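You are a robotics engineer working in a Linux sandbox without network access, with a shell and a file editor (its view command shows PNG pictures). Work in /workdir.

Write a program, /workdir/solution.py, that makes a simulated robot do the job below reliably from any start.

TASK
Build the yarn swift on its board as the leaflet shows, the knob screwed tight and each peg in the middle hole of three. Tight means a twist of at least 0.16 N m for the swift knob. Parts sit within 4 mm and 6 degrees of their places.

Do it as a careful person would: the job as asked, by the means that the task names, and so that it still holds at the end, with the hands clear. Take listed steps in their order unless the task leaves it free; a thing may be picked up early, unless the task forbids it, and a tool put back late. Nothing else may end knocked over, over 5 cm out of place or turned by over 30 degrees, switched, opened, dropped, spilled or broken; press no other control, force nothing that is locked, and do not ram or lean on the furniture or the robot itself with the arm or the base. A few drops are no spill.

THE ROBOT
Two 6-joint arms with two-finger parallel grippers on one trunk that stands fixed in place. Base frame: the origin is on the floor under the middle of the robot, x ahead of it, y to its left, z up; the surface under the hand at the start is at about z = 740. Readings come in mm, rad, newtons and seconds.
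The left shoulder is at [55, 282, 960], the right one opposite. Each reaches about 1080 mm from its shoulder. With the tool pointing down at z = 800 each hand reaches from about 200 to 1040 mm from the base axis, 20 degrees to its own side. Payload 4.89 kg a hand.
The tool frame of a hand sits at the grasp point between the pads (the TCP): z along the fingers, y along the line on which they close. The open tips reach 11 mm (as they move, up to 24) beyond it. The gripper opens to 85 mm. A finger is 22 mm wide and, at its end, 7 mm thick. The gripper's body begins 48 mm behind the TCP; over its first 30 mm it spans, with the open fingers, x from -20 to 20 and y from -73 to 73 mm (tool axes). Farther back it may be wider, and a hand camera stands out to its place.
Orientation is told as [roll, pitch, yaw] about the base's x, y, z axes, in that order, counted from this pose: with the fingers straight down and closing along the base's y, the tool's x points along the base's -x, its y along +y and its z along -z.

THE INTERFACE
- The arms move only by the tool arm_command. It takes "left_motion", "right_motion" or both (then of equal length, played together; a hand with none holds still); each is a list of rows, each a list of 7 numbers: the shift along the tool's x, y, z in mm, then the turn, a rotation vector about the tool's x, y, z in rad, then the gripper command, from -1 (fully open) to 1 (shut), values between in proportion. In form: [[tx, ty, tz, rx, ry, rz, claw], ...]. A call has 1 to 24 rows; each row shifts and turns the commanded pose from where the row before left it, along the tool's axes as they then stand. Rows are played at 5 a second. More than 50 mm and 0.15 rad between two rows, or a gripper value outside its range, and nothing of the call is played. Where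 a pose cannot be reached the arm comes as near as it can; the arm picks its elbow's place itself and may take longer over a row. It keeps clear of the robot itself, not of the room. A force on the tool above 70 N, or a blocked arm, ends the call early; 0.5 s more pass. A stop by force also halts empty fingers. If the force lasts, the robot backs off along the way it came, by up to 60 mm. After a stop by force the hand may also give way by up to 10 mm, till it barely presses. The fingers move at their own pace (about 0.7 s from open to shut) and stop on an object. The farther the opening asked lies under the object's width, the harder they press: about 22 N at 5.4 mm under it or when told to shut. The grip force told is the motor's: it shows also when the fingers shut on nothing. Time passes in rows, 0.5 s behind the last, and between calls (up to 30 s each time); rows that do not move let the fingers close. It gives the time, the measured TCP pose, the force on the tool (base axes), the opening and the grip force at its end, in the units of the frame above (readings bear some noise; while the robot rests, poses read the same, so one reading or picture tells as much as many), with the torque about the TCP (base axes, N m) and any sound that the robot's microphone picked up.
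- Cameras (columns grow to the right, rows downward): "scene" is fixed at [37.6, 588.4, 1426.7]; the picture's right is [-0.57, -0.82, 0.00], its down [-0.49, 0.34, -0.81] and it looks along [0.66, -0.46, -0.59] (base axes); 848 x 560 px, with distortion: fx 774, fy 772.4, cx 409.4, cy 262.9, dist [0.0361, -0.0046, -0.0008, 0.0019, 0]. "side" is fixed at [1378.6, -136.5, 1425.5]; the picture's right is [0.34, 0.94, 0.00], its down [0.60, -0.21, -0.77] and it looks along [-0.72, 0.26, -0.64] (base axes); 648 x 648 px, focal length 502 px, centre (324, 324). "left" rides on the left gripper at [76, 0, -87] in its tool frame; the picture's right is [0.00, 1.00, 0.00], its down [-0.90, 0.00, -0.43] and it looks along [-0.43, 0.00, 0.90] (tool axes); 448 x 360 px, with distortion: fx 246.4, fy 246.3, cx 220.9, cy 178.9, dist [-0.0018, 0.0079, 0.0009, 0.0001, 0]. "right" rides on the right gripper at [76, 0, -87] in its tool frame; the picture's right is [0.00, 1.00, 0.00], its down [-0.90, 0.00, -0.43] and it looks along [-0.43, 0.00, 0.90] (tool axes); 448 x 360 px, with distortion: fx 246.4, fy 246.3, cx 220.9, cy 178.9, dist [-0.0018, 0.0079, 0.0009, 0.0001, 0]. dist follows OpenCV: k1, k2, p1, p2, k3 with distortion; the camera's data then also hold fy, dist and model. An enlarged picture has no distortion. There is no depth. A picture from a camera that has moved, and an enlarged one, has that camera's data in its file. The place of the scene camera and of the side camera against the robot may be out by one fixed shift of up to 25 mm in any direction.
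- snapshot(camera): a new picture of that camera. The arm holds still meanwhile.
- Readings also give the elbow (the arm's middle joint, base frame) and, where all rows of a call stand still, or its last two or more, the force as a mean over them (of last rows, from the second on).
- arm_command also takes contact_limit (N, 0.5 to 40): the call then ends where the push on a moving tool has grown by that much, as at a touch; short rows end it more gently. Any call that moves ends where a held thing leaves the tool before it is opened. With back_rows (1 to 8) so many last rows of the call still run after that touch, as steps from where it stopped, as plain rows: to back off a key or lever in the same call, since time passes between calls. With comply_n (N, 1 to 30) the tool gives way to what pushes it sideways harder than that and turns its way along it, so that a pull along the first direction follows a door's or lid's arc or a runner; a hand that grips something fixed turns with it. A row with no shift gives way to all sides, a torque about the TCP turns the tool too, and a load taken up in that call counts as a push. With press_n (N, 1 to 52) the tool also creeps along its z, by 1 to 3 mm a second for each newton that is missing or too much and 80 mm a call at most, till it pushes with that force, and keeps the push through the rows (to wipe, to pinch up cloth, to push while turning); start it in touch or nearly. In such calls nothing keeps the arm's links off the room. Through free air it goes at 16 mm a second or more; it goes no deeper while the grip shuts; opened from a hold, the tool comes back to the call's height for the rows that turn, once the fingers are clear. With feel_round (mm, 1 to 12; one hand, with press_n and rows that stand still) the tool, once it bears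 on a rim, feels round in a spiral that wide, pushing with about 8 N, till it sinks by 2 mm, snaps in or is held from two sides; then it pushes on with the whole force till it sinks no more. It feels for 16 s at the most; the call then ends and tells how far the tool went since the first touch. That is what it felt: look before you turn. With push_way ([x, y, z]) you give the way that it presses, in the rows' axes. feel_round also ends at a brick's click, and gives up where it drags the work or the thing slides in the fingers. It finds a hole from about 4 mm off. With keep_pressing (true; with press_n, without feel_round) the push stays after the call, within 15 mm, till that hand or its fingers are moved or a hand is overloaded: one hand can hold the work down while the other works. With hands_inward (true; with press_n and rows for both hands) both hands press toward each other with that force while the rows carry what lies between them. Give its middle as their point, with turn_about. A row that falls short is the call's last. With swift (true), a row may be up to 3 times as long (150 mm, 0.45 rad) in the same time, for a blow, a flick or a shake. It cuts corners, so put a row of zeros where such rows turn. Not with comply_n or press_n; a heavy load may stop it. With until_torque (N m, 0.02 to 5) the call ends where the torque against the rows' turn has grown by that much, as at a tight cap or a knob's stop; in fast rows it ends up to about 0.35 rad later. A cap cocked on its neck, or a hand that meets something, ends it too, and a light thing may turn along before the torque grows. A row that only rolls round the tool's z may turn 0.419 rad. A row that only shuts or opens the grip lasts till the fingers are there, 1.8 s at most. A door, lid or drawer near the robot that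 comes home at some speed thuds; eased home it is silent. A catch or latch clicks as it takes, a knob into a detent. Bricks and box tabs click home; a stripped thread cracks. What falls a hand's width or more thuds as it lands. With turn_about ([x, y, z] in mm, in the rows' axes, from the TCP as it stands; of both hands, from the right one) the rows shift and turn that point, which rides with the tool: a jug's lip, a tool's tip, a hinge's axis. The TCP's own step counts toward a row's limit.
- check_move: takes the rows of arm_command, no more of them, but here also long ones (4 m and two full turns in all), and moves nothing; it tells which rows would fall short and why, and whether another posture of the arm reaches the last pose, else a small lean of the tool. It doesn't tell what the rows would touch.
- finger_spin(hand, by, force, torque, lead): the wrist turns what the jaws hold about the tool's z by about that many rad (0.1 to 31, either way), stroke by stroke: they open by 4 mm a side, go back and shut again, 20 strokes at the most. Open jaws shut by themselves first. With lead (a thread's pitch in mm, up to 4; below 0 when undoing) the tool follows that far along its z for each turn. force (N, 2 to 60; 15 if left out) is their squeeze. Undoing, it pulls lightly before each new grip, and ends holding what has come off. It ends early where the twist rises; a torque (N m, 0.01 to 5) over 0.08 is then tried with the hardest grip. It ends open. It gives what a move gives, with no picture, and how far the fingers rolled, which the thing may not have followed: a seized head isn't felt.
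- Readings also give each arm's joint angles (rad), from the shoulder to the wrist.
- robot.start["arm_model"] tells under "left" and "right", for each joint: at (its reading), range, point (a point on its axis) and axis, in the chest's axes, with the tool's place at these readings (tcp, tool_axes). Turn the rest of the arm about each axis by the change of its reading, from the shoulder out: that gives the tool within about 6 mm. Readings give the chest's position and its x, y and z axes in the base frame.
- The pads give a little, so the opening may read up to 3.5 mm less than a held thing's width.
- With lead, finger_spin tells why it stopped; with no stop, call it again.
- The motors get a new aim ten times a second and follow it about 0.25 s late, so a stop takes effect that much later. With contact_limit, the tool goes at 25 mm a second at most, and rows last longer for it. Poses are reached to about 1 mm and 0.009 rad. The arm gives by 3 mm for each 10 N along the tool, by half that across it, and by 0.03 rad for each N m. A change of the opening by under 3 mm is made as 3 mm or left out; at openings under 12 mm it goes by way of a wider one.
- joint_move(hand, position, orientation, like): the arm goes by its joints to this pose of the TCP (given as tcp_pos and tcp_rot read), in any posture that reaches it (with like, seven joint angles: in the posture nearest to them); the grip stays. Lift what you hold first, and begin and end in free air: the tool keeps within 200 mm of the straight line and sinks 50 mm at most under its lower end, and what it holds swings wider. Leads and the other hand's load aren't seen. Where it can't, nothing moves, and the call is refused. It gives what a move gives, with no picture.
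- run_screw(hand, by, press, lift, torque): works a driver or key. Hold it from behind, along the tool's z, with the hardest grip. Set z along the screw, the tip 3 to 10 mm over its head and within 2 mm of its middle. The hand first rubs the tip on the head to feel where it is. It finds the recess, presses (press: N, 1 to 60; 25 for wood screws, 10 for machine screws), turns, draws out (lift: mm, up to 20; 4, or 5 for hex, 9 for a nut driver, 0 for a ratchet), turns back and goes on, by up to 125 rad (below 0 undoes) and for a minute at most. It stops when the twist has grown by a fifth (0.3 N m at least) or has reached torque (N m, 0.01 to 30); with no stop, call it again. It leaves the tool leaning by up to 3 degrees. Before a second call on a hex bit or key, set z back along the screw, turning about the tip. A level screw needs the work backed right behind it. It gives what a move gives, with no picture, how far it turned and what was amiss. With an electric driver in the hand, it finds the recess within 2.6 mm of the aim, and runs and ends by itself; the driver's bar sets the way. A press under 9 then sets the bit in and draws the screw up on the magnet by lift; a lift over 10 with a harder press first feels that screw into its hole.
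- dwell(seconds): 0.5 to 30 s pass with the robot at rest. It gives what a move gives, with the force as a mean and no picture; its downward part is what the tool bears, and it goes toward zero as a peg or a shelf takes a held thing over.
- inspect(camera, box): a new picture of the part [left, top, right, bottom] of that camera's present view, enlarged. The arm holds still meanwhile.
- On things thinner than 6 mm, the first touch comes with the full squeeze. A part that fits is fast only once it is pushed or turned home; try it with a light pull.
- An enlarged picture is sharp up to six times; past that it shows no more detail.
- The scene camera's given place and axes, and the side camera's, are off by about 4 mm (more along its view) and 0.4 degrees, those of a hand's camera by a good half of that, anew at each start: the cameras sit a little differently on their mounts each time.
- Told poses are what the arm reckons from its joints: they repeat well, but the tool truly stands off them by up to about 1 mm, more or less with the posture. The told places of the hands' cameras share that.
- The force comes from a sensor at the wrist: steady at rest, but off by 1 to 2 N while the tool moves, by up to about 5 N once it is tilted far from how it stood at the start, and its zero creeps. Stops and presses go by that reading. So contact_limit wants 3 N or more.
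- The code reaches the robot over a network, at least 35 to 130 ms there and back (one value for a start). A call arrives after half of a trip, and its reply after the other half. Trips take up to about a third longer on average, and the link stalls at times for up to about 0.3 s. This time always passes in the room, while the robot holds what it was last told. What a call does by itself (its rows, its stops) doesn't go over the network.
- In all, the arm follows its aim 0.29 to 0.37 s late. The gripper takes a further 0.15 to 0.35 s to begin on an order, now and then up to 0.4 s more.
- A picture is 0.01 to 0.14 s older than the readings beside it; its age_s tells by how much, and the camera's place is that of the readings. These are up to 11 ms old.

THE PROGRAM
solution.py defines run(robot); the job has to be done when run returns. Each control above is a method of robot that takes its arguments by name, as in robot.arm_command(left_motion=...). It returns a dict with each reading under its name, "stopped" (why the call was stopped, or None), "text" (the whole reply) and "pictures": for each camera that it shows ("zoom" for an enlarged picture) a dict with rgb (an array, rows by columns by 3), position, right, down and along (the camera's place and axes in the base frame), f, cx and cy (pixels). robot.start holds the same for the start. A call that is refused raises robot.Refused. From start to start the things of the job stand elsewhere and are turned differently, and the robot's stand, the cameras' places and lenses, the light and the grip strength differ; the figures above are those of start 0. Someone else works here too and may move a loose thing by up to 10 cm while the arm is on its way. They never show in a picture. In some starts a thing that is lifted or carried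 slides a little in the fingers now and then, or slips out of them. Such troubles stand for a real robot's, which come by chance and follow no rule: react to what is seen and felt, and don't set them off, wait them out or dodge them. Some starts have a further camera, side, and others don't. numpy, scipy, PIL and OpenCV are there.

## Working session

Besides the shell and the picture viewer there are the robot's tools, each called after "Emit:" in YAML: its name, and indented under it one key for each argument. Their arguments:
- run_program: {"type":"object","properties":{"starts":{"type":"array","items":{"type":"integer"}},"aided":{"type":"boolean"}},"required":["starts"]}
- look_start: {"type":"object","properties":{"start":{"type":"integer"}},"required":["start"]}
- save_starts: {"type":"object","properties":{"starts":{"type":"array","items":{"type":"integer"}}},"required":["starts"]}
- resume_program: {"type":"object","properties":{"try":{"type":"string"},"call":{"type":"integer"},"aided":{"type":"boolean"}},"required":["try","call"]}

Start 0 reads:
clock: 0.0
left_tcp_pos: [492.0, 268.3, 1090.0]
left_tcp_rot: [0.005, 0.0, -0.002]
left_wrist_force: [0.0, 0.0, 0.0]
left_moment: [0.0, 0.0, 0.0]
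left_gripper_width: 85.3
left_grip_force: 0.1
left_joint angles: [0.044, -0.12, 0.0, 1.819, 1.698, 1.576, 0.044]
left_elbow: [9.0, 415.0, 1382.0]
right_tcp_pos: [543.4, -136.6, 1059.2]
right_tcp_rot: [0.0, -0.002, 0.0]
right_wrist_force: [0.0, 0.0, 0.0]
right_moment: [0.0, 0.0, 0.0]
right_gripper_width: 85.3
right_grip_force: 0.0
right_joint angles: [0.288, 0.141, 0.0, 1.634, 1.777, 1.571, 0.288]
right_elbow: [115.9, -396.0, 1381.2]
chest position: [0.1, -0.1, 959.9]
chest axes: [[1.0, -0.0002, 0.0], [0.0002, 1.0, 0.0], [0.0, 0.0, 1.0]]
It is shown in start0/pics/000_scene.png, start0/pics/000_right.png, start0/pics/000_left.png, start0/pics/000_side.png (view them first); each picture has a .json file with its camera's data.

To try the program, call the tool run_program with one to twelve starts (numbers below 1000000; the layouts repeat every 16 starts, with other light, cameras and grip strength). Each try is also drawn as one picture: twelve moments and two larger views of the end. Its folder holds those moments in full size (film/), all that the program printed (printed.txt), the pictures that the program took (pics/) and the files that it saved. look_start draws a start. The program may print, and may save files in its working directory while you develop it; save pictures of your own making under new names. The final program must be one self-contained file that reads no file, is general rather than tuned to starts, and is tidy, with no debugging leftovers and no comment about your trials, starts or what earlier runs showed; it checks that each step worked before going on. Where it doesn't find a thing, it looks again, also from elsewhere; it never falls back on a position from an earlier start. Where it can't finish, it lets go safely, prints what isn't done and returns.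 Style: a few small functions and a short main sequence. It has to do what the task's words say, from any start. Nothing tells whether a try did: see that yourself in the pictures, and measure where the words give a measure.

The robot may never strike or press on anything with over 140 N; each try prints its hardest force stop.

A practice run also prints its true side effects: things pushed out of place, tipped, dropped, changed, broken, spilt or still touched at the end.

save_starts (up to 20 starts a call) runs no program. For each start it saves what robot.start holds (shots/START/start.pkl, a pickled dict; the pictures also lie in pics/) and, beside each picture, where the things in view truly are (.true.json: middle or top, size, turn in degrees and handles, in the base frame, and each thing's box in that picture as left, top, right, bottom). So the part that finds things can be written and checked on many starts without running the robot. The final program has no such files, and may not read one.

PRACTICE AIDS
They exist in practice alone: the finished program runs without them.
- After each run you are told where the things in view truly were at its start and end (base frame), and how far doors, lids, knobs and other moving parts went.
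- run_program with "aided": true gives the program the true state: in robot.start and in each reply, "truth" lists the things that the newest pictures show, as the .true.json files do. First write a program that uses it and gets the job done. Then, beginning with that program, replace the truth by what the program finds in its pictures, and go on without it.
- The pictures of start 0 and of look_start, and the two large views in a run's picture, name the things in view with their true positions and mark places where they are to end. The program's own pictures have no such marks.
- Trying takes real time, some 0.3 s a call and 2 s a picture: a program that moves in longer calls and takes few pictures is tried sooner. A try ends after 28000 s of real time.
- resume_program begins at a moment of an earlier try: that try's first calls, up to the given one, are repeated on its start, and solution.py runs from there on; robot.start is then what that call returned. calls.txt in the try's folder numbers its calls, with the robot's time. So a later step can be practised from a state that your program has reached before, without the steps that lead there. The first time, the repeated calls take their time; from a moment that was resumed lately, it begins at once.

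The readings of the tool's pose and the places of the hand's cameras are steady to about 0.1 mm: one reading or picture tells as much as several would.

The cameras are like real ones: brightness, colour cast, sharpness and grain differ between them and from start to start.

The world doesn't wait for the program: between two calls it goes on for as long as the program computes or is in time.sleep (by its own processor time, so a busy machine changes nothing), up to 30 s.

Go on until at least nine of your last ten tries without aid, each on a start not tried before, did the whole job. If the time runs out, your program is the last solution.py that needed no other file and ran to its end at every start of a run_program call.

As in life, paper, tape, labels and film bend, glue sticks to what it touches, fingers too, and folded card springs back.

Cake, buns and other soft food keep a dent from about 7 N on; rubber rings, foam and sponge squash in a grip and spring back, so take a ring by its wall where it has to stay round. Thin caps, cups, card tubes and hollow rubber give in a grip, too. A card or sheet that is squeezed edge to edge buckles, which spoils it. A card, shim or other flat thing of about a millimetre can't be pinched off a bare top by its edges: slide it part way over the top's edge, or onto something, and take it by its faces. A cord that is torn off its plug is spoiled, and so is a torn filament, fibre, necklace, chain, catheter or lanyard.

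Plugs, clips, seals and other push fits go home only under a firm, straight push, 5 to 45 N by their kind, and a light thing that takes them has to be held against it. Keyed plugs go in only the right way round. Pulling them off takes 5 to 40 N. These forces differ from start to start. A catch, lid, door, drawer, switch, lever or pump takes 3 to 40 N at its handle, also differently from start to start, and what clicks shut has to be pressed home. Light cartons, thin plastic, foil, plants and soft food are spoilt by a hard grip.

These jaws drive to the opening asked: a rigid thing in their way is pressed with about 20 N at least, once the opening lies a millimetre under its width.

```bash
cd /workdir; ls -laR . | head -50; cat start0/pics/*.json; nproc; free -g; python3 -V
```

```text
.:
total 16
drwxr-xr-x  4 agent agent 4096 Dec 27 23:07 .
drwxr-xr-x 22 root  root  4096 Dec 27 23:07 ..
drwxr-xr-x  2 agent agent 4096 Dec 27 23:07 pics
drwxr-xr-x  3 agent agent 4096 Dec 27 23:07 start0

./pics:
total 8
drwxr-xr-x 2 agent agent 4096 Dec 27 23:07 .
drwxr-xr-x 4 agent agent 4096 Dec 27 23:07 ..

./start0:
total 12
drwxr-xr-x 3 agent agent 4096 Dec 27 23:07 .
drwxr-xr-x 4 agent agent 4096 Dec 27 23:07 ..
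drwxr-xr-x 2 agent agent 4096 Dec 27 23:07 pics

./start0/pics:
total 1836
drwxr-xr-x 2 agent agent   4096 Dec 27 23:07 .
drwxr-xr-x 3 agent agent   4096 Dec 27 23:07 ..
-rw-r--r-- 1 agent agent    269 Jan  1  1970 000_left.json
-rw-r--r-- 1 agent agent 199214 Jan  1  1970 000_left.png
-rw-r--r-- 1 agent agent    270 Jan  1  1970 000_right.json
-rw-r--r-- 1 agent agent 251699 Jan  1  1970 000_right.png
-rw-r--r-- 1 agent agent    274 Jan  1  1970 000_scene.json
-rw-r--r-- 1 agent agent 677978 Jan  1  1970 000_scene.png
-rw-r--r-- 1 agent agent    194 Jan  1  1970 000_side.json
-rw-r--r-- 1 agent agent 719506 Jan  1  1970 000_side.png
{"position": [416.1, 267.2, 1177.6], "right": [0.0011, 1.0, 0.0053], "down": [0.9024, -0.0032, 0.431], "along": [0.431, 0.0043, -0.9024], "f": 246.4, "cx": 220.9, "cy": 178.9, "fy": 246.3, "dist": [-0.0018, 0.0079, 0.0009, 0.0001, 0], "model": "radial", "age_s": 0.017}{"position": [467.8, -136.8, 1145.9], "right": [0.0006, 1.0, 0.0005], "down": [0.902, -0.0008, 0.4317], "along": [0.4317, 0.0001, -0.902], "f": 246.4, "cx": 220.9, "cy": 178.9, "fy": 246.3, "dist": [-0.0018, 0.0079, 0.0009, 0.0001, 0], "model": "radial", "age_s": 0.027}{"position": [37.6, 588.4, 1426.7], "right": [-0.5714, -0.8207, 0.0], "down": [-0.486, 0.3383, -0.8059], "along": [0.6614, -0.4604, -0.5921], "f": 774.0, "cx": 409.4, "cy": 262.9, "fy": 772.4, "dist": [0.0361, -0.0046, -0.0008, 0.0019, 0], "model": "radial", "age_s": 0.026}{"position": [1378.6, -136.5, 1425.5], "right": [0.3354, 0.9421, 0.0], "down": [0.603, -0.2147, -0.7684], "along": [-0.7238, 0.2577, -0.64], "f": 501.8, "cx": 324.0, "cy": 324.0, "age_s": 0.016}2
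               total        used        free      shared  buff/cache   available
Mem:               3           0           3           0           0           3
Swap:              0           0           0
Python 3.13.15
```

View /workdir/start0/pics/000_scene.png

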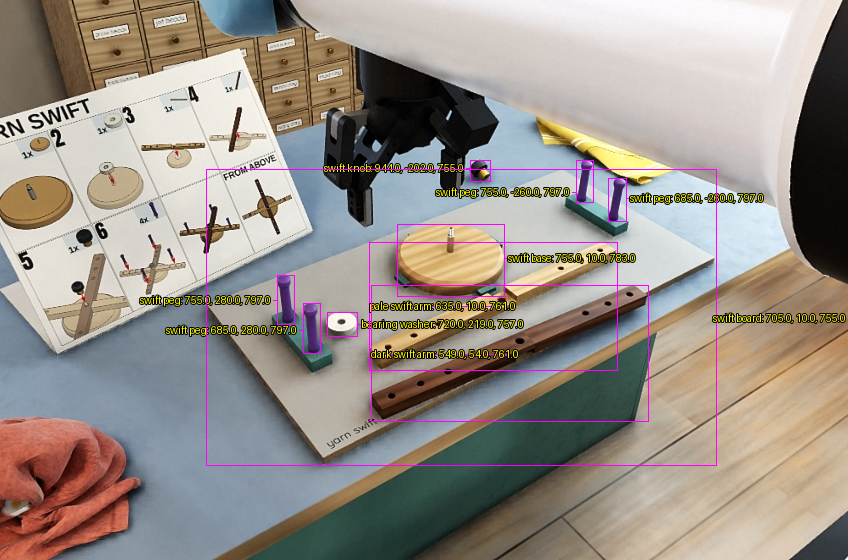

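View /workdir/start0/pics/000_right.png

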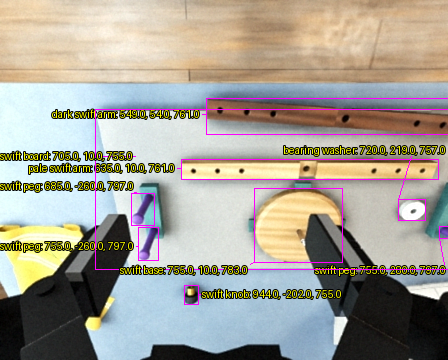

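View /workdir/start0/pics/000_left.png

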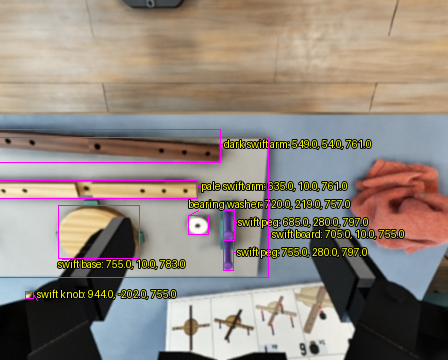

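View /workdir/start0/pics/000_side.png

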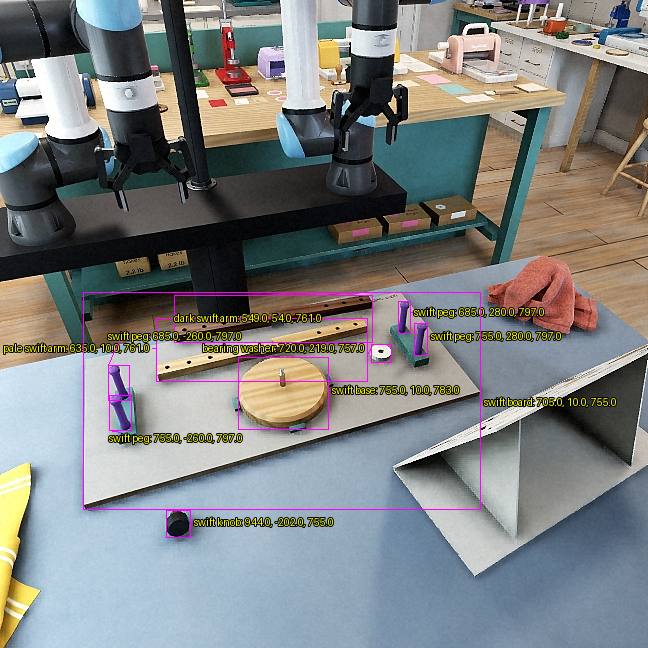

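Emit:
save_starts:
  starts: [0,1,2,3,4,5,6,7,8,9,10,11,12,13,14,15]

```text
shots/0: start.pkl, pics/000_scene.true.json, pics/000_right.true.json, pics/000_left.true.json, pics/000_side.true.json
shots/1: start.pkl, pics/000_scene.true.json, pics/000_right.true.json, pics/000_left.true.json, pics/000_side.true.json
shots/2: start.pkl, pics/000_scene.true.json, pics/000_right.true.json, pics/000_left.true.json, pics/000_side.true.json
shots/3: start.pkl, pics/000_scene.true.json, pics/000_right.true.json, pics/000_left.true.json, pics/000_side.true.json
shots/4: start.pkl, pics/000_scene.true.json, pics/000_right.true.json, pics/000_left.true.json, pics/000_side.true.json
shots/5: start.pkl, pics/000_scene.true.json, pics/000_right.true.json, pics/000_left.true.json, pics/000_side.true.json
shots/6: start.pkl, pics/000_scene.true.json, pics/000_right.true.json, pics/000_left.true.json, pics/000_side.true.json
shots/7: start.pkl, pics/000_scene.true.json, pics/000_right.true.json, pics/000_left.true.json, pics/000_side.true.json
shots/8: start.pkl, pics/000_scene.true.json, pics/000_right.true.json, pics/000_left.true.json, pics/000_side.true.json
shots/9: start.pkl, pics/000_scene.true.json, pics/000_right.true.json, pics/000_left.true.json, pics/000_side.true.json
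shots/10: start.pkl, pics/000_scene.true.json, pics/000_right.true.json, pics/000_left.true.json, pics/000_side.true.json
shots/11: start.pkl, pics/000_scene.true.json, pics/000_right.true.json, pics/000_left.true.json, pics/000_side.true.json
shots/12: start.pkl, pics/000_scene.true.json, pics/000_right.true.json, pics/000_left.true.json, pics/000_side.true.json
shots/13: start.pkl, pics/000_scene.true.json, pics/000_right.true.json, pics/000_left.true.json, pics/000_side.true.json
shots/14: start.pkl, pics/000_scene.true.json, pics/000_right.true.json, pics/000_left.true.json, pics/000_side.true.json
shots/15: start.pkl, pics/000_scene.true.json, pics/000_right.true.json, pics/000_left.true.json, pics/000_side.true.json
```

```bash
cd /workdir; ls -R shots/0; cat shots/0/pics/000_scene.true.json; python3 -c "
import pickle
s=pickle.load(open('shots/0/start.pkl','rb'))
for k,v in s.items():
    if k=='pictures':
        for c,p in v.items(): print(c,{a:(b if a!='rgb' else b.shape) for a,b in p.items()})
    else: print(k,v)
"; pip list 2>/dev/null
```

```text
shots/0:
pics
start.pkl

shots/0/pics:
000_left.json
000_left.png
000_left.true.json
000_right.json
000_right.png
000_right.true.json
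000_scene.json
000_scene.png
000_scene.true.json
000_side.json
000_side.png
000_side.true.json
{"time_s": 0.0, "things": [{"name": "bearing washer", "centre": [720.0, 219.0, 757.0], "size": [40.0, 40.0, 10.0], "yaw": -146.0, "tilt": 0, "foot_top_z": [752.0, 762.0], "box": [327, 312, 357, 336]}, {"name": "pale swift arm", "centre": [635.0, 10.0, 761.0], "size": [420.0, 28.0, 18.0], "yaw": -90.0, "tilt": 0, "foot_top_z": [752.0, 770.0], "box": [369, 242, 617, 370]}, {"name": "dark swift arm", "centre": [549.0, 54.0, 761.0], "size": [420.0, 28.0, 18.0], "yaw": -94.0, "tilt": 0, "foot_top_z": [752.0, 770.0], "box": [371, 285, 648, 421]}, {"name": "swift peg", "centre": [685.0, 280.0, 797.0], "size": [18.0, 18.0, 87.0], "yaw": -90.0, "tilt": 0, "foot_top_z": [754.0, 841.0], "box": [303, 303, 320, 353]}, {"name": "swift peg", "centre": [755.0, 280.0, 797.0], "size": [18.0, 18.0, 87.0], "yaw": -90.0, "tilt": 0, "foot_top_z": [754.0, 841.0], "box": [277, 275, 294, 324]}, {"name": "swift peg", "centre": [685.0, -260.0, 797.0], "size": [18.0, 18.0, 87.0], "yaw": -90.0, "tilt": 0, "foot_top_z": [754.0, 841.0], "box": [608, 178, 626, 221]}, {"name": "swift peg", "centre": [755.0, -260.0, 797.0], "size": [18.0, 18.0, 87.0], "yaw": -90.0, "tilt": 0, "foot_top_z": [754.0, 841.0], "box": [576, 160, 593, 202]}, {"name": "swift knob", "centre": [944.0, -202.0, 755.0], "size": [32.0, 32.0, 32.0], "yaw": 121.0, "tilt": 66, "foot_top_z": [728.0, 782.0], "box": [470, 160, 490, 181]}, {"name": "swift board", "centre": [705.0, 10.0, 755.0], "size": [680.0, 330.0, 30.0], "yaw": -90.0, "tilt": 0, "foot_top_z": [740.0, 770.0], "box": [206, 169, 716, 465]}, {"name": "swift base", "centre": [755.0, 10.0, 783.0], "size": [160.0, 160.0, 63.0], "yaw": -90.0, "tilt": 0, "foot_top_z": [752.0, 815.0], "box":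 [397, 224, 504, 296]}]}stopped None
text clock: 0.0
left_tcp_pos: [492.0, 268.3, 1090.0]
left_tcp_rot: [0.005, 0.0, -0.002]
left_wrist_force: [0.0, 0.0, 0.0]
left_moment: [0.0, 0.0, 0.0]
left_gripper_width: 85.3
left_grip_force: 0.1
left_joint angles: [0.044, -0.12, 0.0, 1.819, 1.698, 1.576, 0.044]
left_elbow: [9.0, 415.0, 1382.0]
right_tcp_pos: [543.4, -136.6, 1059.2]
right_tcp_rot: [0.0, -0.002, 0.0]
right_wrist_force: [0.0, 0.0, 0.0]
right_moment: [0.0, 0.0, 0.0]
right_gripper_width: 85.3
right_grip_force: 0.0
right_joint angles: [0.288, 0.141, 0.0, 1.634, 1.777, 1.571, 0.288]
right_elbow: [115.9, -396.0, 1381.2]
chest position: [0.1, -0.1, 959.9]
chest axes: [[1.0, -0.0002, 0.0], [0.0002, 1.0, 0.0], [0.0, 0.0, 1.0]]
clock 0.0
left_tcp_pos [492.0, 268.3, 1090.0]
left_tcp_rot [0.005, 0.0, -0.002]
left_wrist_force [0.0, 0.0, 0.0]
left_moment [0.0, 0.0, 0.0]
left_gripper_width 85.3
left_grip_force 0.1
left_joint angles [0.044, -0.12, 0.0, 1.819, 1.698, 1.576, 0.044]
left_elbow [9.0, 415.0, 1382.0]
right_tcp_pos [543.4, -136.6, 1059.2]
right_tcp_rot [0.0, -0.002, 0.0]
right_wrist_force [0.0, 0.0, 0.0]
right_moment [0.0, 0.0, 0.0]
right_gripper_width 85.3
right_grip_force 0.0
right_joint angles [0.288, 0.141, 0.0, 1.634, 1.777, 1.571, 0.288]
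right_elbow [115.9, -396.0, 1381.2]
chest position [0.1, -0.1, 959.9]
chest axes [[1.0, -0.0002, 0.0], [0.0002, 1.0, 0.0], [0.0, 0.0, 1.0]]
scene {'position': array([  37.6,  588.4, 1426.7]), 'right': array([-0.5714, -0.8207,  0.    ]), 'down': array([-0.486 ,  0.3383, -0.8059]), 'along': array([ 0.6614, -0.4604, -0.5921]), 'f': 774.0, 'cx': 409.4, 'cy': 262.9, 'fy': 772.4, 'dist': array([ 0.0361, -0.0046, -0.0008,  0.0019,  0.    ]), 'model': 'radial', 'age_s': 0.026, 'rgb': (560, 848, 3)}
right {'position': array([ 467.8, -136.8, 1145.9]), 'right': array([6.e-04, 1.e+00, 5.e-04]), 'down': array([ 9.020e-01, -8.000e-04,  4.317e-01]), 'along': array([ 4.317e-01,  1.000e-04, -9.020e-01]), 'f': 246.4, 'cx': 220.9, 'cy': 178.9, 'fy': 246.3, 'dist': array([-0.0018,  0.0079,  0.0009,  0.0001,  0.    ]), 'model': 'radial', 'age_s': 0.027, 'rgb': (360, 448, 3)}
left {'position': array([ 416.1,  267.2, 1177.6]), 'right': array([0.0011, 1.    , 0.0053]), 'down': array([ 0.9024, -0.0032,  0.431 ]), 'along': array([ 0.431 ,  0.0043, -0.9024]), 'f': 246.4, 'cx': 220.9, 'cy': 178.9, 'fy': 246.3, 'dist': array([-0.0018,  0.0079,  0.0009,  0.0001,  0.    ]), 'model': 'radial', 'age_s': 0.017, 'rgb': (360, 448, 3)}
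side {'position': array([1378.6, -136.5, 1425.5]), 'right': array([0.3354, 0.9421, 0.    ]), 'down': array([ 0.603 , -0.2147, -0.7684]), 'along': array([-0.7238,  0.2577, -0.64  ]), 'f': 501.8, 'cx': 324.0, 'cy': 324.0, 'age_s': 0.016, 'rgb': (648, 648, 3)}
arm_model {'left': {'at': [0.04398, -0.11973, 0.0, 1.81793, 1.69838, 1.57621, 0.04328], 'range': [[-2.96706, 2.96706], [-1.65806, 1.95477], [0.0, 0.0], [0.03491, 2.86234], [-1.15192, 4.76475], [-2.96706, 2.96706], [-3.05433, 3.05433]], 'point': [[60.0, 420.0, 0.0], [53.9, 282.1, 0.0], [53.9, 282.1, 0.0], [9.0, 415.2, 422.0], [397.4, 398.1, 372.1], [391.8, 271.3, 372.1], [491.8, 267.4, 272.2]], 'axis': [[0.0, 0.0, -1.0], [0.044, 0.999, 0.0], [0.0, 0.0, 0.0], [0.044, 0.999, 0.0], [-0.044, -0.999, 0.0], [0.999, -0.044, 0.0002], [-0.0004, -0.0054, 1.0]], 'slides': [False, False, False, False, False, False, False], 'tcp': [491.8, 268.2, 130.1], 'tool_axes': [[-1.0, 0.0007, -0.0004], [0.0007, 1.0, 0.0054], [0.0004, 0.0054, -1.0]]}, 'right': {'at': [0.2885, 0.14172, 0.0, 1.63345, 1.7764, 1.57062, 0.28868], 'range': [[-2.96706, 2.96706], [-1.65806, 1.95477], [0.0, 0.0], [0.03491, 2.86234], [-1.15192, 4.76475], [-2.96706, 2.96706], [-3.05433, 3.05433]], 'point': [[60.0, -420.0, 0.0], [20.7, -287.7, 0.0], [20.7, -287.7, 0.0], [115.6, -396.2, 420.7], [483.6, -287.0, 341.2], [447.4, -165.2, 341.2], [543.4, -136.7, 241.3]], 'axis': [[0.0, 0.0, 1.0], [-0.2845, 0.9587, 0.0], [0.0, 0.0, 0.0], [-0.2845, 0.9587, 0.0], [0.2845, -0.9587, 0.0], [-0.9587, -0.2845, -0.0012], [0.0011, 0.0005, -1.0]], 'slides': [False, False, False, False, False, False, False], 'tcp': [543.6, -136.7, 99.2], 'tool_axes': [[-1.0, 0.0002, -0.0011], [0.0002, 1.0, 0.0005], [0.0011, 0.0005, -1.0]]}}
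```

```bash
cd /workdir; python3 -c "
import pickle,json,glob
import numpy as np
from PIL import Image
for i in range(16):
    s=pickle.load(open(f'shots/{i}/start.pkl','rb'))
    print('==',i,list(s['pictures']), s['left_tcp_pos'],s['right_tcp_pos'],s['chest position'], s['pictures']['scene']['position'], s['pictures']['scene']['f'],s['pictures']['scene']['rgb'].shape, s['pictures']['left']['f'],s['pictures']['left']['rgb'].shape)
    th={}
    for f in glob.glob(f'shots/{i}/pics/*.true.json'):
        for t in json.load(open(f))['things']:
            th[(t['name'],tuple(t['centre']))]=t
    for k in sorted(th):
        t=th[k]; print('  ',t['name'],t['centre'],t['size'],t['yaw'],t['tilt'],t['foot_top_z'], {a:b for a,b in t.items() if a not in ('name','centre','size','yaw','tilt','foot_top_z','box')} or '')
ims=[pickle.load(open(f'shots/{i}/start.pkl','rb'))['pictures']['scene']['rgb'] for i in range(16)]
import cv2
for k in range(4):
    a=[cv2.resize(x,(848,560)) for x in ims[4*k:4*k+4]]
    Image.fromarray(np.vstack([np.hstack(a[:2]),np.hstack(a[2:])])).save(f'/tmp/m{k}.png')
"; python3 -c "import cv2,scipy,numpy;print(cv2.__version__,scipy.__version__,numpy.__version__)"; python3 -c "import torch" ; python3 -c "import sklearn"; python3 -c "import matplotlib"; which gcc g++
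```

```text
== 0 ['scene', 'right', 'left', 'side'] [492.0, 268.3, 1090.0] [543.4, -136.6, 1059.2] [0.1, -0.1, 959.9] [  37.6  588.4 1426.7] 774.0 (560, 848, 3) 246.4 (360, 448, 3)
   bearing washer [720.0, 219.0, 757.0] [40.0, 40.0, 10.0] -146.0 0 [752.0, 762.0] 
   dark swift arm [549.0, 54.0, 761.0] [420.0, 28.0, 18.0] -94.0 0 [752.0, 770.0] 
   pale swift arm [635.0, 10.0, 761.0] [420.0, 28.0, 18.0] -90.0 0 [752.0, 770.0] 
   swift base [755.0, 10.0, 783.0] [160.0, 160.0, 63.0] -90.0 0 [752.0, 815.0] 
   swift board [705.0, 10.0, 755.0] [680.0, 330.0, 30.0] -90.0 0 [740.0, 770.0] 
   swift knob [944.0, -202.0, 755.0] [32.0, 32.0, 32.0] 121.0 66 [728.0, 782.0] 
   swift peg [685.0, -260.0, 797.0] [18.0, 18.0, 87.0] -90.0 0 [754.0, 841.0] 
   swift peg [685.0, 280.0, 797.0] [18.0, 18.0, 87.0] -90.0 0 [754.0, 841.0] 
   swift peg [755.0, -260.0, 797.0] [18.0, 18.0, 87.0] -90.0 0 [754.0, 841.0] 
   swift peg [755.0, 280.0, 797.0] [18.0, 18.0, 87.0] -90.0 0 [754.0, 841.0] 
== 1 ['scene', 'right', 'left', 'side'] [504.2, 244.6, 1086.3] [586.1, -200.4, 1004.0] [0.1, 0.1, 960.1] [ 442.9  737.5 1624.1] 786.0 (560, 848, 3) 246.4 (360, 448, 3)
   bearing washer [856.0, 93.0, 757.0] [40.0, 40.0, 10.0] -56.0 0 [752.0, 762.0] 
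   dark swift arm [585.0, -60.0, 760.0] [420.0, 28.0, 18.0] 95.0 20 [740.0, 780.0] 
   pale swift arm [685.0, -40.0, 761.0] [420.0, 28.0, 18.0] -90.0 0 [752.0, 770.0] 
   swift base [805.0, -40.0, 783.0] [160.0, 160.0, 63.0] -90.0 0 [752.0, 815.0] 
   swift board [755.0, -40.0, 755.0] [680.0, 330.0, 30.0] -90.0 0 [740.0, 770.0] 
   swift knob [894.0, -345.0, 768.0] [32.0, 32.0, 32.0] -118.0 0 [752.0, 784.0] 
   swift peg [735.0, -310.0, 797.0] [18.0, 18.0, 87.0] -90.0 0 [754.0, 841.0] 
   swift peg [735.0, 230.0, 797.0] [18.0, 18.0, 87.0] -90.0 0 [754.0, 841.0] 
   swift peg [805.0, -310.0, 797.0] [18.0, 18.0, 87.0] -90.0 0 [754.0, 841.0] 
   swift peg [805.0, 230.0, 797.0] [18.0, 18.0, 87.0] -90.0 0 [754.0, 841.0] 
== 2 ['scene', 'right', 'left', 'side'] [628.9, 282.7, 1039.8] [527.8, -188.9, 1079.4] [-0.0, -0.1, 959.9] [ 382.6 -812.4 1677.3] 786.0 (560, 848, 3) 246.4 (360, 448, 3)
   bearing washer [921.0, 215.0, 757.0] [40.0, 40.0, 10.0] 41.0 0 [752.0, 762.0] 
   dark swift arm [725.0, 60.0, 761.0] [420.0, 28.0, 18.0] -90.0 0 [752.0, 770.0] 
   pale swift arm [785.0, 60.0, 761.0] [420.0, 28.0, 18.0] -90.0 0 [752.0, 770.0] 
   swift board [855.0, 60.0, 755.0] [680.0, 330.0, 30.0] -90.0 0 [740.0, 770.0] 
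   swift knob [1086.0, -133.0, 756.0] [32.0, 32.0, 32.0] 102.0 180 [740.0, 772.0] 
   swift peg [835.0, -210.0, 797.0] [18.0, 18.0, 87.0] -90.0 0 [754.0, 841.0] 
   swift peg [835.0, 330.0, 797.0] [18.0, 18.0, 87.0] -90.0 0 [754.0, 841.0] 
   swift peg [905.0, -210.0, 797.0] [18.0, 18.0, 87.0] -90.0 0 [754.0, 841.0] 
   swift peg [905.0, 330.0, 797.0] [18.0, 18.0, 87.0] -90.0 0 [754.0, 841.0] 
== 3 ['scene', 'right', 'left', 'side'] [608.8, 456.8, 1079.1] [539.9, -149.4, 1092.6] [0.0, 0.0, 960.0] [ 902.9 -310.6 1658.8] 624.7 (560, 848, 3) 246.4 (360, 448, 3)
   bearing washer [735.0, 324.0, 757.0] [40.0, 40.0, 10.0] -76.0 0 [752.0, 762.0] 
   dark swift arm [575.0, 110.0, 761.0] [420.0, 28.0, 18.0] -90.0 0 [752.0, 770.0] 
4.12.0 1.16.1 2.3.5Traceback (most recent call last):
  File "<string>", line 13, in <module>
    t=th[k]; print('  ',t['name'],t['centre'],t['size'],t['yaw'],t['tilt'],t['foot_top_z'], {a:b for a,b in t.items() if a not in ('name','centre','size','yaw','tilt','foot_top_z','box')} or '')
                                              ~^^^^^^^^
KeyError: 'size'
Traceback (most recent call last):
  File "<string>", line 1, in <module>
    import torch
ModuleNotFoundError: No module named 'torch'
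Traceback (most recent call last):
  File "<string>", line 1, in <module>
    import sklearn
ModuleNotFoundError: No module named 'sklearn'
Traceback (most recent call last):
  File "<string>", line 1, in <module>
    import matplotlib
ModuleNotFoundError: No module named 'matplotlib'
which: no gcc in (/usr/local/sbin:/usr/local/bin:/usr/sbin:/usr/bin:/sbin:/bin)
which: no g++ in (/usr/local/sbin:/usr/local/bin:/usr/sbin:/usr/bin:/sbin:/bin)
```

```bash
cd /workdir; python3 -c "
import pickle,json,glob
import numpy as np
from PIL import Image
for i in range(3,16):
    s=pickle.load(open(f'shots/{i}/start.pkl','rb'))
    print('==',i,list(s['pictures']), s['left_tcp_pos'],s['right_tcp_pos'],s['chest position'], s['pictures']['scene']['position'], s['pictures']['scene']['f'],s['pictures']['scene']['rgb'].shape, s['pictures']['left']['f'],s['pictures']['left']['rgb'].shape)
    th={}
    for f in glob.glob(f'shots/{i}/pics/*.true.json'):
        for t in json.load(open(f))['things']:
            th[(t['name'],tuple(t.get('centre',[])))]=t
    for k in sorted(th):
        t=th[k]
        if t['name']=='swift peg' and t.get('tilt')==0 and t['centre'][2]==797: print('   peg',t['centre'][:2],end=''); continue
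        print('  ',*[b for a,b in t.items() if a not in ('box','size')])
    print()
ims=[pickle.load(open(f'shots/{i}/start.pkl','rb'))['pictures']['scene']['rgb'] for i in range(16)]
import cv2
for k in range(4):
    a=[cv2.resize(x,(848,560)) for x in ims[4*k:4*k+4]]
    Image.fromarray(np.vstack([np.hstack(a[:2]),np.hstack(a[2:])])).save(f'/tmp/m{k}.png')
"
```

```text
== 3 ['scene', 'right', 'left', 'side'] [608.8, 456.8, 1079.1] [539.9, -149.4, 1092.6] [0.0, 0.0, 960.0] [ 902.9 -310.6 1658.8] 624.7 (560, 848, 3) 246.4 (360, 448, 3)
   bearing washer [735.0, 324.0, 757.0] -76.0 0 [752.0, 762.0]
   dark swift arm [575.0, 110.0, 761.0] -90.0 0 [752.0, 770.0]
   orange t-shirt [681.0, 728.0, 772.0] [[799.0, 775.0, 748.0], [725.0, 827.0, 742.0], [581.0, 657.0, 744.0], [630.0, 627.0, 744.0]] 851.0 [[686.0, 649.0, 741.0], [677.0, 721.0, 741.0], [779.0, 777.0, 741.0], [604.0, 673.0, 741.0]] 0.2 [703.0, 812.0, 745.0]
   pale swift arm [635.0, 110.0, 761.0] -90.0 0 [752.0, 770.0]
   swift knob [830.0, -69.0, 768.0] 38.0 0 [752.0, 784.0]
   peg [685.0, -160.0]   peg [685.0, 380.0]   peg [755.0, -160.0]   peg [755.0, 380.0]
== 4 ['scene', 'right', 'left', 'side'] [546.1, 293.3, 998.3] [591.5, -116.6, 1069.2] [-0.0, -0.1, 960.0] [ 731.  -662.3 1365.6] 783.0 (560, 848, 3) 246.4 (360, 448, 3)
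   bearing washer [909.0, 325.0, 757.0] -80.0 0 [752.0, 762.0]
   dark swift arm [675.0, 110.0, 761.0] -90.0 0 [752.0, 770.0]
   pale swift arm [735.0, 110.0, 761.0] -90.0 0 [752.0, 770.0]
   swift base [855.0, 110.0, 783.0] -90.0 0 [752.0, 815.0]
   swift board [805.0, 110.0, 755.0] -90.0 0 [740.0, 770.0]
   swift knob [920.0, -40.0, 768.0] -90.0 0 [752.0, 784.0]
   peg [785.0, -160.0]   peg [785.0, 380.0]   peg [855.0, -160.0]   peg [855.0, 380.0]
== 5 ['scene', 'right', 'left', 'side'] [663.7, 396.4, 1081.2] [544.0, -244.6, 1028.4] [0.2, 0.0, 959.9] [ 570.5 -627.  1482.8] 722.1 (560, 848, 3) 246.4 (360, 448, 3)
   bearing washer [796.0, 209.0, 757.0] 100.0 0 [752.0, 762.0]
   dark swift arm [675.0, 10.0, 761.0] -90.0 0 [752.0, 770.0]
   orange t-shirt [781.0, 628.0, 772.0] [[899.0, 675.0, 748.0], [825.0, 727.0, 742.0], [681.0, 557.0, 744.0], [730.0, 527.0, 744.0]] 851.0 [[786.0, 549.0, 741.0], [777.0, 621.0, 741.0], [879.0, 677.0, 741.0], [704.0, 573.0, 741.0]] 0.2 [803.0, 712.0, 745.0]
   pale swift arm [735.0, 10.0, 761.0] -90.0 0 [752.0, 770.0]
   swift knob [957.0, -269.0, 768.0] 87.0 0 [752.0, 784.0]
   peg [785.0, -260.0]   peg [785.0, 280.0]   peg [855.0, -260.0]   peg [855.0, 280.0]
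== 6 ['scene', 'right', 'left', 'side'] [578.9, 158.2, 1035.4] [552.9, -298.1, 1067.1] [-0.1, -0.0, 960.1] [ 765.7  875.8 1919. ] 786.0 (560, 848, 3) 246.4 (360, 448, 3)
   bearing washer [864.0, 110.0, 757.0] 103.0 0 [752.0, 762.0]
   dark swift arm [646.0, -115.0, 761.0] 95.0 0 [752.0, 770.0]
   pale swift arm [735.0, -90.0, 761.0] -90.0 0 [752.0, 770.0]
   swift board [805.0, -90.0, 755.0] -90.0 0 [740.0, 770.0]
   swift knob [948.0, -308.0, 768.0] 29.0 0 [752.0, 784.0]
   peg [785.0, -360.0]   peg [785.0, 180.0]   peg [855.0, -360.0]   peg [855.0, 180.0]
== 7 ['scene', 'right', 'left', 'side'] [647.8, 319.2, 1085.5] [585.4, -300.2, 1009.1] [-0.0, 0.0, 959.9] [1459.3  329.7 1473.6] 674.8 (560, 848, 3) 246.4 (360, 448, 3)
   bearing washer [870.0, 151.0, 757.0] -169.0 0 [752.0, 762.0]
   dark swift arm [675.0, -40.0, 761.0] -90.0 0 [752.0, 770.0]
   orange t-shirt [781.0, 578.0, 772.0] [[899.0, 625.0, 748.0], [825.0, 677.0, 742.0], [681.0, 507.0, 744.0], [730.0, 477.0, 744.0]] 851.0 [[786.0, 499.0, 741.0], [777.0, 571.0, 741.0], [879.0, 627.0, 741.0], [704.0, 523.0, 741.0]] 0.2 [803.0, 662.0, 745.0]
   pale swift arm [735.0, -40.0, 761.0] -90.0 0 [752.0, 770.0]
   swift base [855.0, -40.0, 783.0] -90.0 0 [752.0, 815.0]
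   swift board [805.0, -40.0, 755.0] -90.0 0 [740.0, 770.0]
   swift knob [947.0, -254.0, 768.0] -154.0 0 [752.0, 784.0]
   peg [785.0, -310.0]   peg [785.0, 230.0]   peg [855.0, -310.0]   peg [855.0, 230.0]
== 8 ['scene', 'right', 'left', 'side'] [675.0, 429.1, 1063.7] [549.7, -112.1, 1015.0] [-0.1, -0.2, 959.7] [ 348.3  982.9 1392.4] 713.3 (560, 848, 3) 246.4 (360, 448, 3)
   bearing washer [797.0, 279.0, 757.0] -121.0 0 [752.0, 762.0]
   dark swift arm [675.0, 110.0, 761.0] -90.0 0 [752.0, 770.0]
   orange t-shirt [781.0, 728.0, 772.0] [[899.0, 775.0, 748.0], [825.0, 827.0, 742.0], [681.0, 657.0, 744.0], [730.0, 627.0, 744.0]] 851.0 [[786.0, 649.0, 741.0], [777.0, 721.0, 741.0], [879.0, 777.0, 741.0], [704.0, 673.0, 741.0]] 0.2 [803.0, 812.0, 745.0]
   pale swift arm [735.0, 110.0, 761.0] -90.0 0 [752.0, 770.0]
   swift board [805.0, 110.0, 755.0] -90.0 0 [740.0, 770.0]
   swift knob [995.0, -65.0, 756.0] 117.0 0 [740.0, 772.0]
   peg [785.0, -160.0]   peg [785.0, 380.0]   peg [855.0, -160.0]   peg [855.0, 380.0]
== 9 ['scene', 'right', 'left', 'side'] [596.8, 348.3, 1084.8] [604.2, -73.7, 1028.8] [-0.1, -0.1, 960.0] [ 202.3  831.8 1431.1] 741.8 (560, 848, 3) 246.4 (360, 448, 3)
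   bearing washer [757.0, 262.0, 757.0] 140.0 0 [752.0, 762.0]
   dark swift arm [625.0, 110.0, 761.0] -90.0 0 [752.0, 770.0]
   pale swift arm [685.0, 110.0, 761.0] -90.0 0 [752.0, 770.0]
   swift base [805.0, 110.0, 783.0] -90.0 0 [752.0, 815.0]
   swift board [755.0, 110.0, 755.0] -90.0 0 [740.0, 770.0]
   swift knob [890.0, -74.0, 768.0] 61.0 0 [752.0, 784.0]
   peg [735.0, -160.0]   peg [735.0, 380.0]   peg [805.0, -160.0]   peg [805.0, 380.0]
== 10 ['scene', 'right', 'left', 'side'] [535.7, 165.2, 1001.3] [484.7, -280.5, 1094.0] [0.0, 0.0, 960.0] [ 510.3  752.6 1520.8] 786.0 (560, 848, 3) 246.4 (360, 448, 3)
   bearing washer [761.0, 53.0, 757.0] 121.0 0 [752.0, 762.0]
   dark swift arm [625.0, -90.0, 761.0] -90.0 0 [752.0, 770.0]
   pale swift arm [685.0, -90.0, 761.0] -90.0 0 [752.0, 770.0]
   swift base [805.0, -90.0, 783.0] -90.0 0 [752.0, 815.0]
   swift board [755.0, -90.0, 755.0] -90.0 0 [740.0, 770.0]
   swift knob [873.0, -311.0, 768.0] -168.0 0 [752.0, 784.0]
   peg [735.0, -360.0]   peg [735.0, 180.0]   peg [805.0, -360.0]   peg [805.0, 180.0]
== 11 ['scene', 'right', 'left', 'side'] [637.8, 413.6, 1011.7] [554.8, -77.4, 1084.5] [-0.2, -0.1, 959.9] [ 116.2  751.5 1374. ] 751.0 (560, 848, 3) 246.4 (360, 448, 3)
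   bearing washer [703.0, 240.0, 757.0] 111.0 0 [752.0, 762.0]
   dark swift arm [575.0, 110.0, 761.0] -90.0 0 [752.0, 770.0]
   leaflet [1034.0, 398.0, 873.0] -86.0 0 [740.0, 1005.0]
   orange t-shirt [681.0, 728.0, 772.0] [[799.0, 775.0, 748.0], [725.0, 827.0, 742.0], [581.0, 657.0, 744.0], [630.0, 627.0, 744.0]] 851.0 [[686.0, 649.0, 741.0], [677.0, 721.0, 741.0], [779.0, 777.0, 741.0], [604.0, 673.0, 741.0]] 0.2 [703.0, 812.0, 745.0]
   pale swift arm [635.0, 110.0, 761.0] -90.0 0 [752.0, 770.0]
   swift base [755.0, 110.0, 783.0] -90.0 0 [752.0, 815.0]
   swift board [705.0, 110.0, 755.0] -90.0 0 [740.0, 770.0]
   swift knob [960.0, -25.0, 756.0] -159.0 180 [740.0, 772.0]
   peg [685.0, -160.0]   peg [685.0, 380.0]   peg [755.0, -160.0]   peg [755.0, 380.0]
== 12 ['scene', 'right', 'left', 'side'] [511.5, 229.8, 1056.4] [646.0, -253.0, 1030.8] [-0.2, 0.1, 960.0] [ 114.9 -314.8 1609.8] 786.0 (560, 848, 3) 246.4 (360, 448, 3)
   bearing washer [764.0, 91.0, 757.0] 161.0 0 [752.0, 762.0]
   dark swift arm [575.0, -40.0, 761.0] -90.0 0 [752.0, 770.0]
   pale swift arm [635.0, -40.0, 761.0] -90.0 0 [752.0, 770.0]
   swift base [755.0, -40.0, 783.0] -90.0 0 [752.0, 815.0]
   swift board [705.0, -40.0, 755.0] -90.0 0 [740.0, 770.0]
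   swift knob [833.0, -304.0, 768.0] 77.0 0 [752.0, 784.0]
   peg [685.0, -310.0]   peg [685.0, 230.0]   peg [755.0, -310.0]   peg [755.0, 230.0]
== 13 ['scene', 'right', 'left', 'side'] [660.3, 280.3, 1069.9] [568.1, -280.8, 1019.2] [0.1, 0.0, 960.0] [ 418.   821.8 1397.4] 716.9 (560, 848, 3) 246.4 (360, 448, 3)
   bearing washer [724.0, 94.0, 757.0] -38.0 0 [752.0, 762.0]
   dark swift arm [525.0, -40.0, 761.0] -90.0 0 [752.0, 770.0]
   leaflet [1029.0, 217.0, 873.0] -103.0 0 [740.0, 1005.0]
   orange t-shirt [631.0, 578.0, 772.0] [[749.0, 625.0, 748.0], [675.0, 677.0, 742.0], [531.0, 507.0, 744.0], [580.0, 477.0, 744.0]] 851.0 [[636.0, 499.0, 741.0], [627.0, 571.0, 741.0], [729.0, 627.0, 741.0], [554.0, 523.0, 741.0]] 0.2 [653.0, 662.0, 745.0]
   pale swift arm [585.0, -40.0, 761.0] -90.0 0 [752.0, 770.0]
   swift base [705.0, -40.0, 783.0] -90.0 0 [752.0, 815.0]
   swift board [655.0, -40.0, 755.0] -90.0 0 [740.0, 770.0]
   swift knob [807.0, -180.0, 768.0] -34.0 0 [752.0, 784.0]
   peg [635.0, -310.0]   peg [635.0, 230.0]   peg [705.0, -310.0]   peg [705.0, 230.0]
== 14 ['scene', 'right', 'left', 'side'] [537.0, 162.0, 1060.3] [689.3, -261.6, 1037.6] [0.0, -0.0, 960.1] [ 467.   595.4 1634.5] 786.0 (560, 848, 3) 246.4 (360, 448, 3)
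   bearing washer [798.0, 109.0, 757.0] -46.0 0 [752.0, 762.0]
   dark swift arm [625.0, -40.0, 761.0] -90.0 0 [752.0, 770.0]
   pale swift arm [685.0, -40.0, 761.0] -90.0 0 [752.0, 770.0]
   swift base [805.0, -40.0, 783.0] -90.0 0 [752.0, 815.0]
   swift board [755.0, -40.0, 755.0] -90.0 0 [740.0, 770.0]
   swift knob [970.0, -177.0, 754.0] 63.0 67 [728.0, 781.0]
   peg [735.0, -310.0]   peg [735.0, 230.0]   peg [805.0, -310.0]   peg [805.0, 230.0]
== 15 ['scene', 'right', 'left', 'side'] [549.7, 338.8, 995.3] [632.9, -247.5, 1022.0] [-0.1, 0.0, 960.1] [ 905.4 -711.1 1374.8] 784.8 (560, 848, 3) 246.4 (360, 448, 3)
   bearing washer [873.0, 259.0, 757.0] -41.0 0 [752.0, 762.0]
   dark swift arm [675.0, 60.0, 761.0] -90.0 0 [752.0, 770.0]
   pale swift arm [735.0, 60.0, 761.0] -90.0 0 [752.0, 770.0]
   swift board [805.0, 60.0, 755.0] -90.0 0 [740.0, 770.0]
   swift knob [960.0, -103.0, 768.0] 47.0 0 [752.0, 784.0]
   peg [785.0, -210.0]   peg [785.0, 330.0]   peg [855.0, -210.0]   peg [855.0, 330.0]
```

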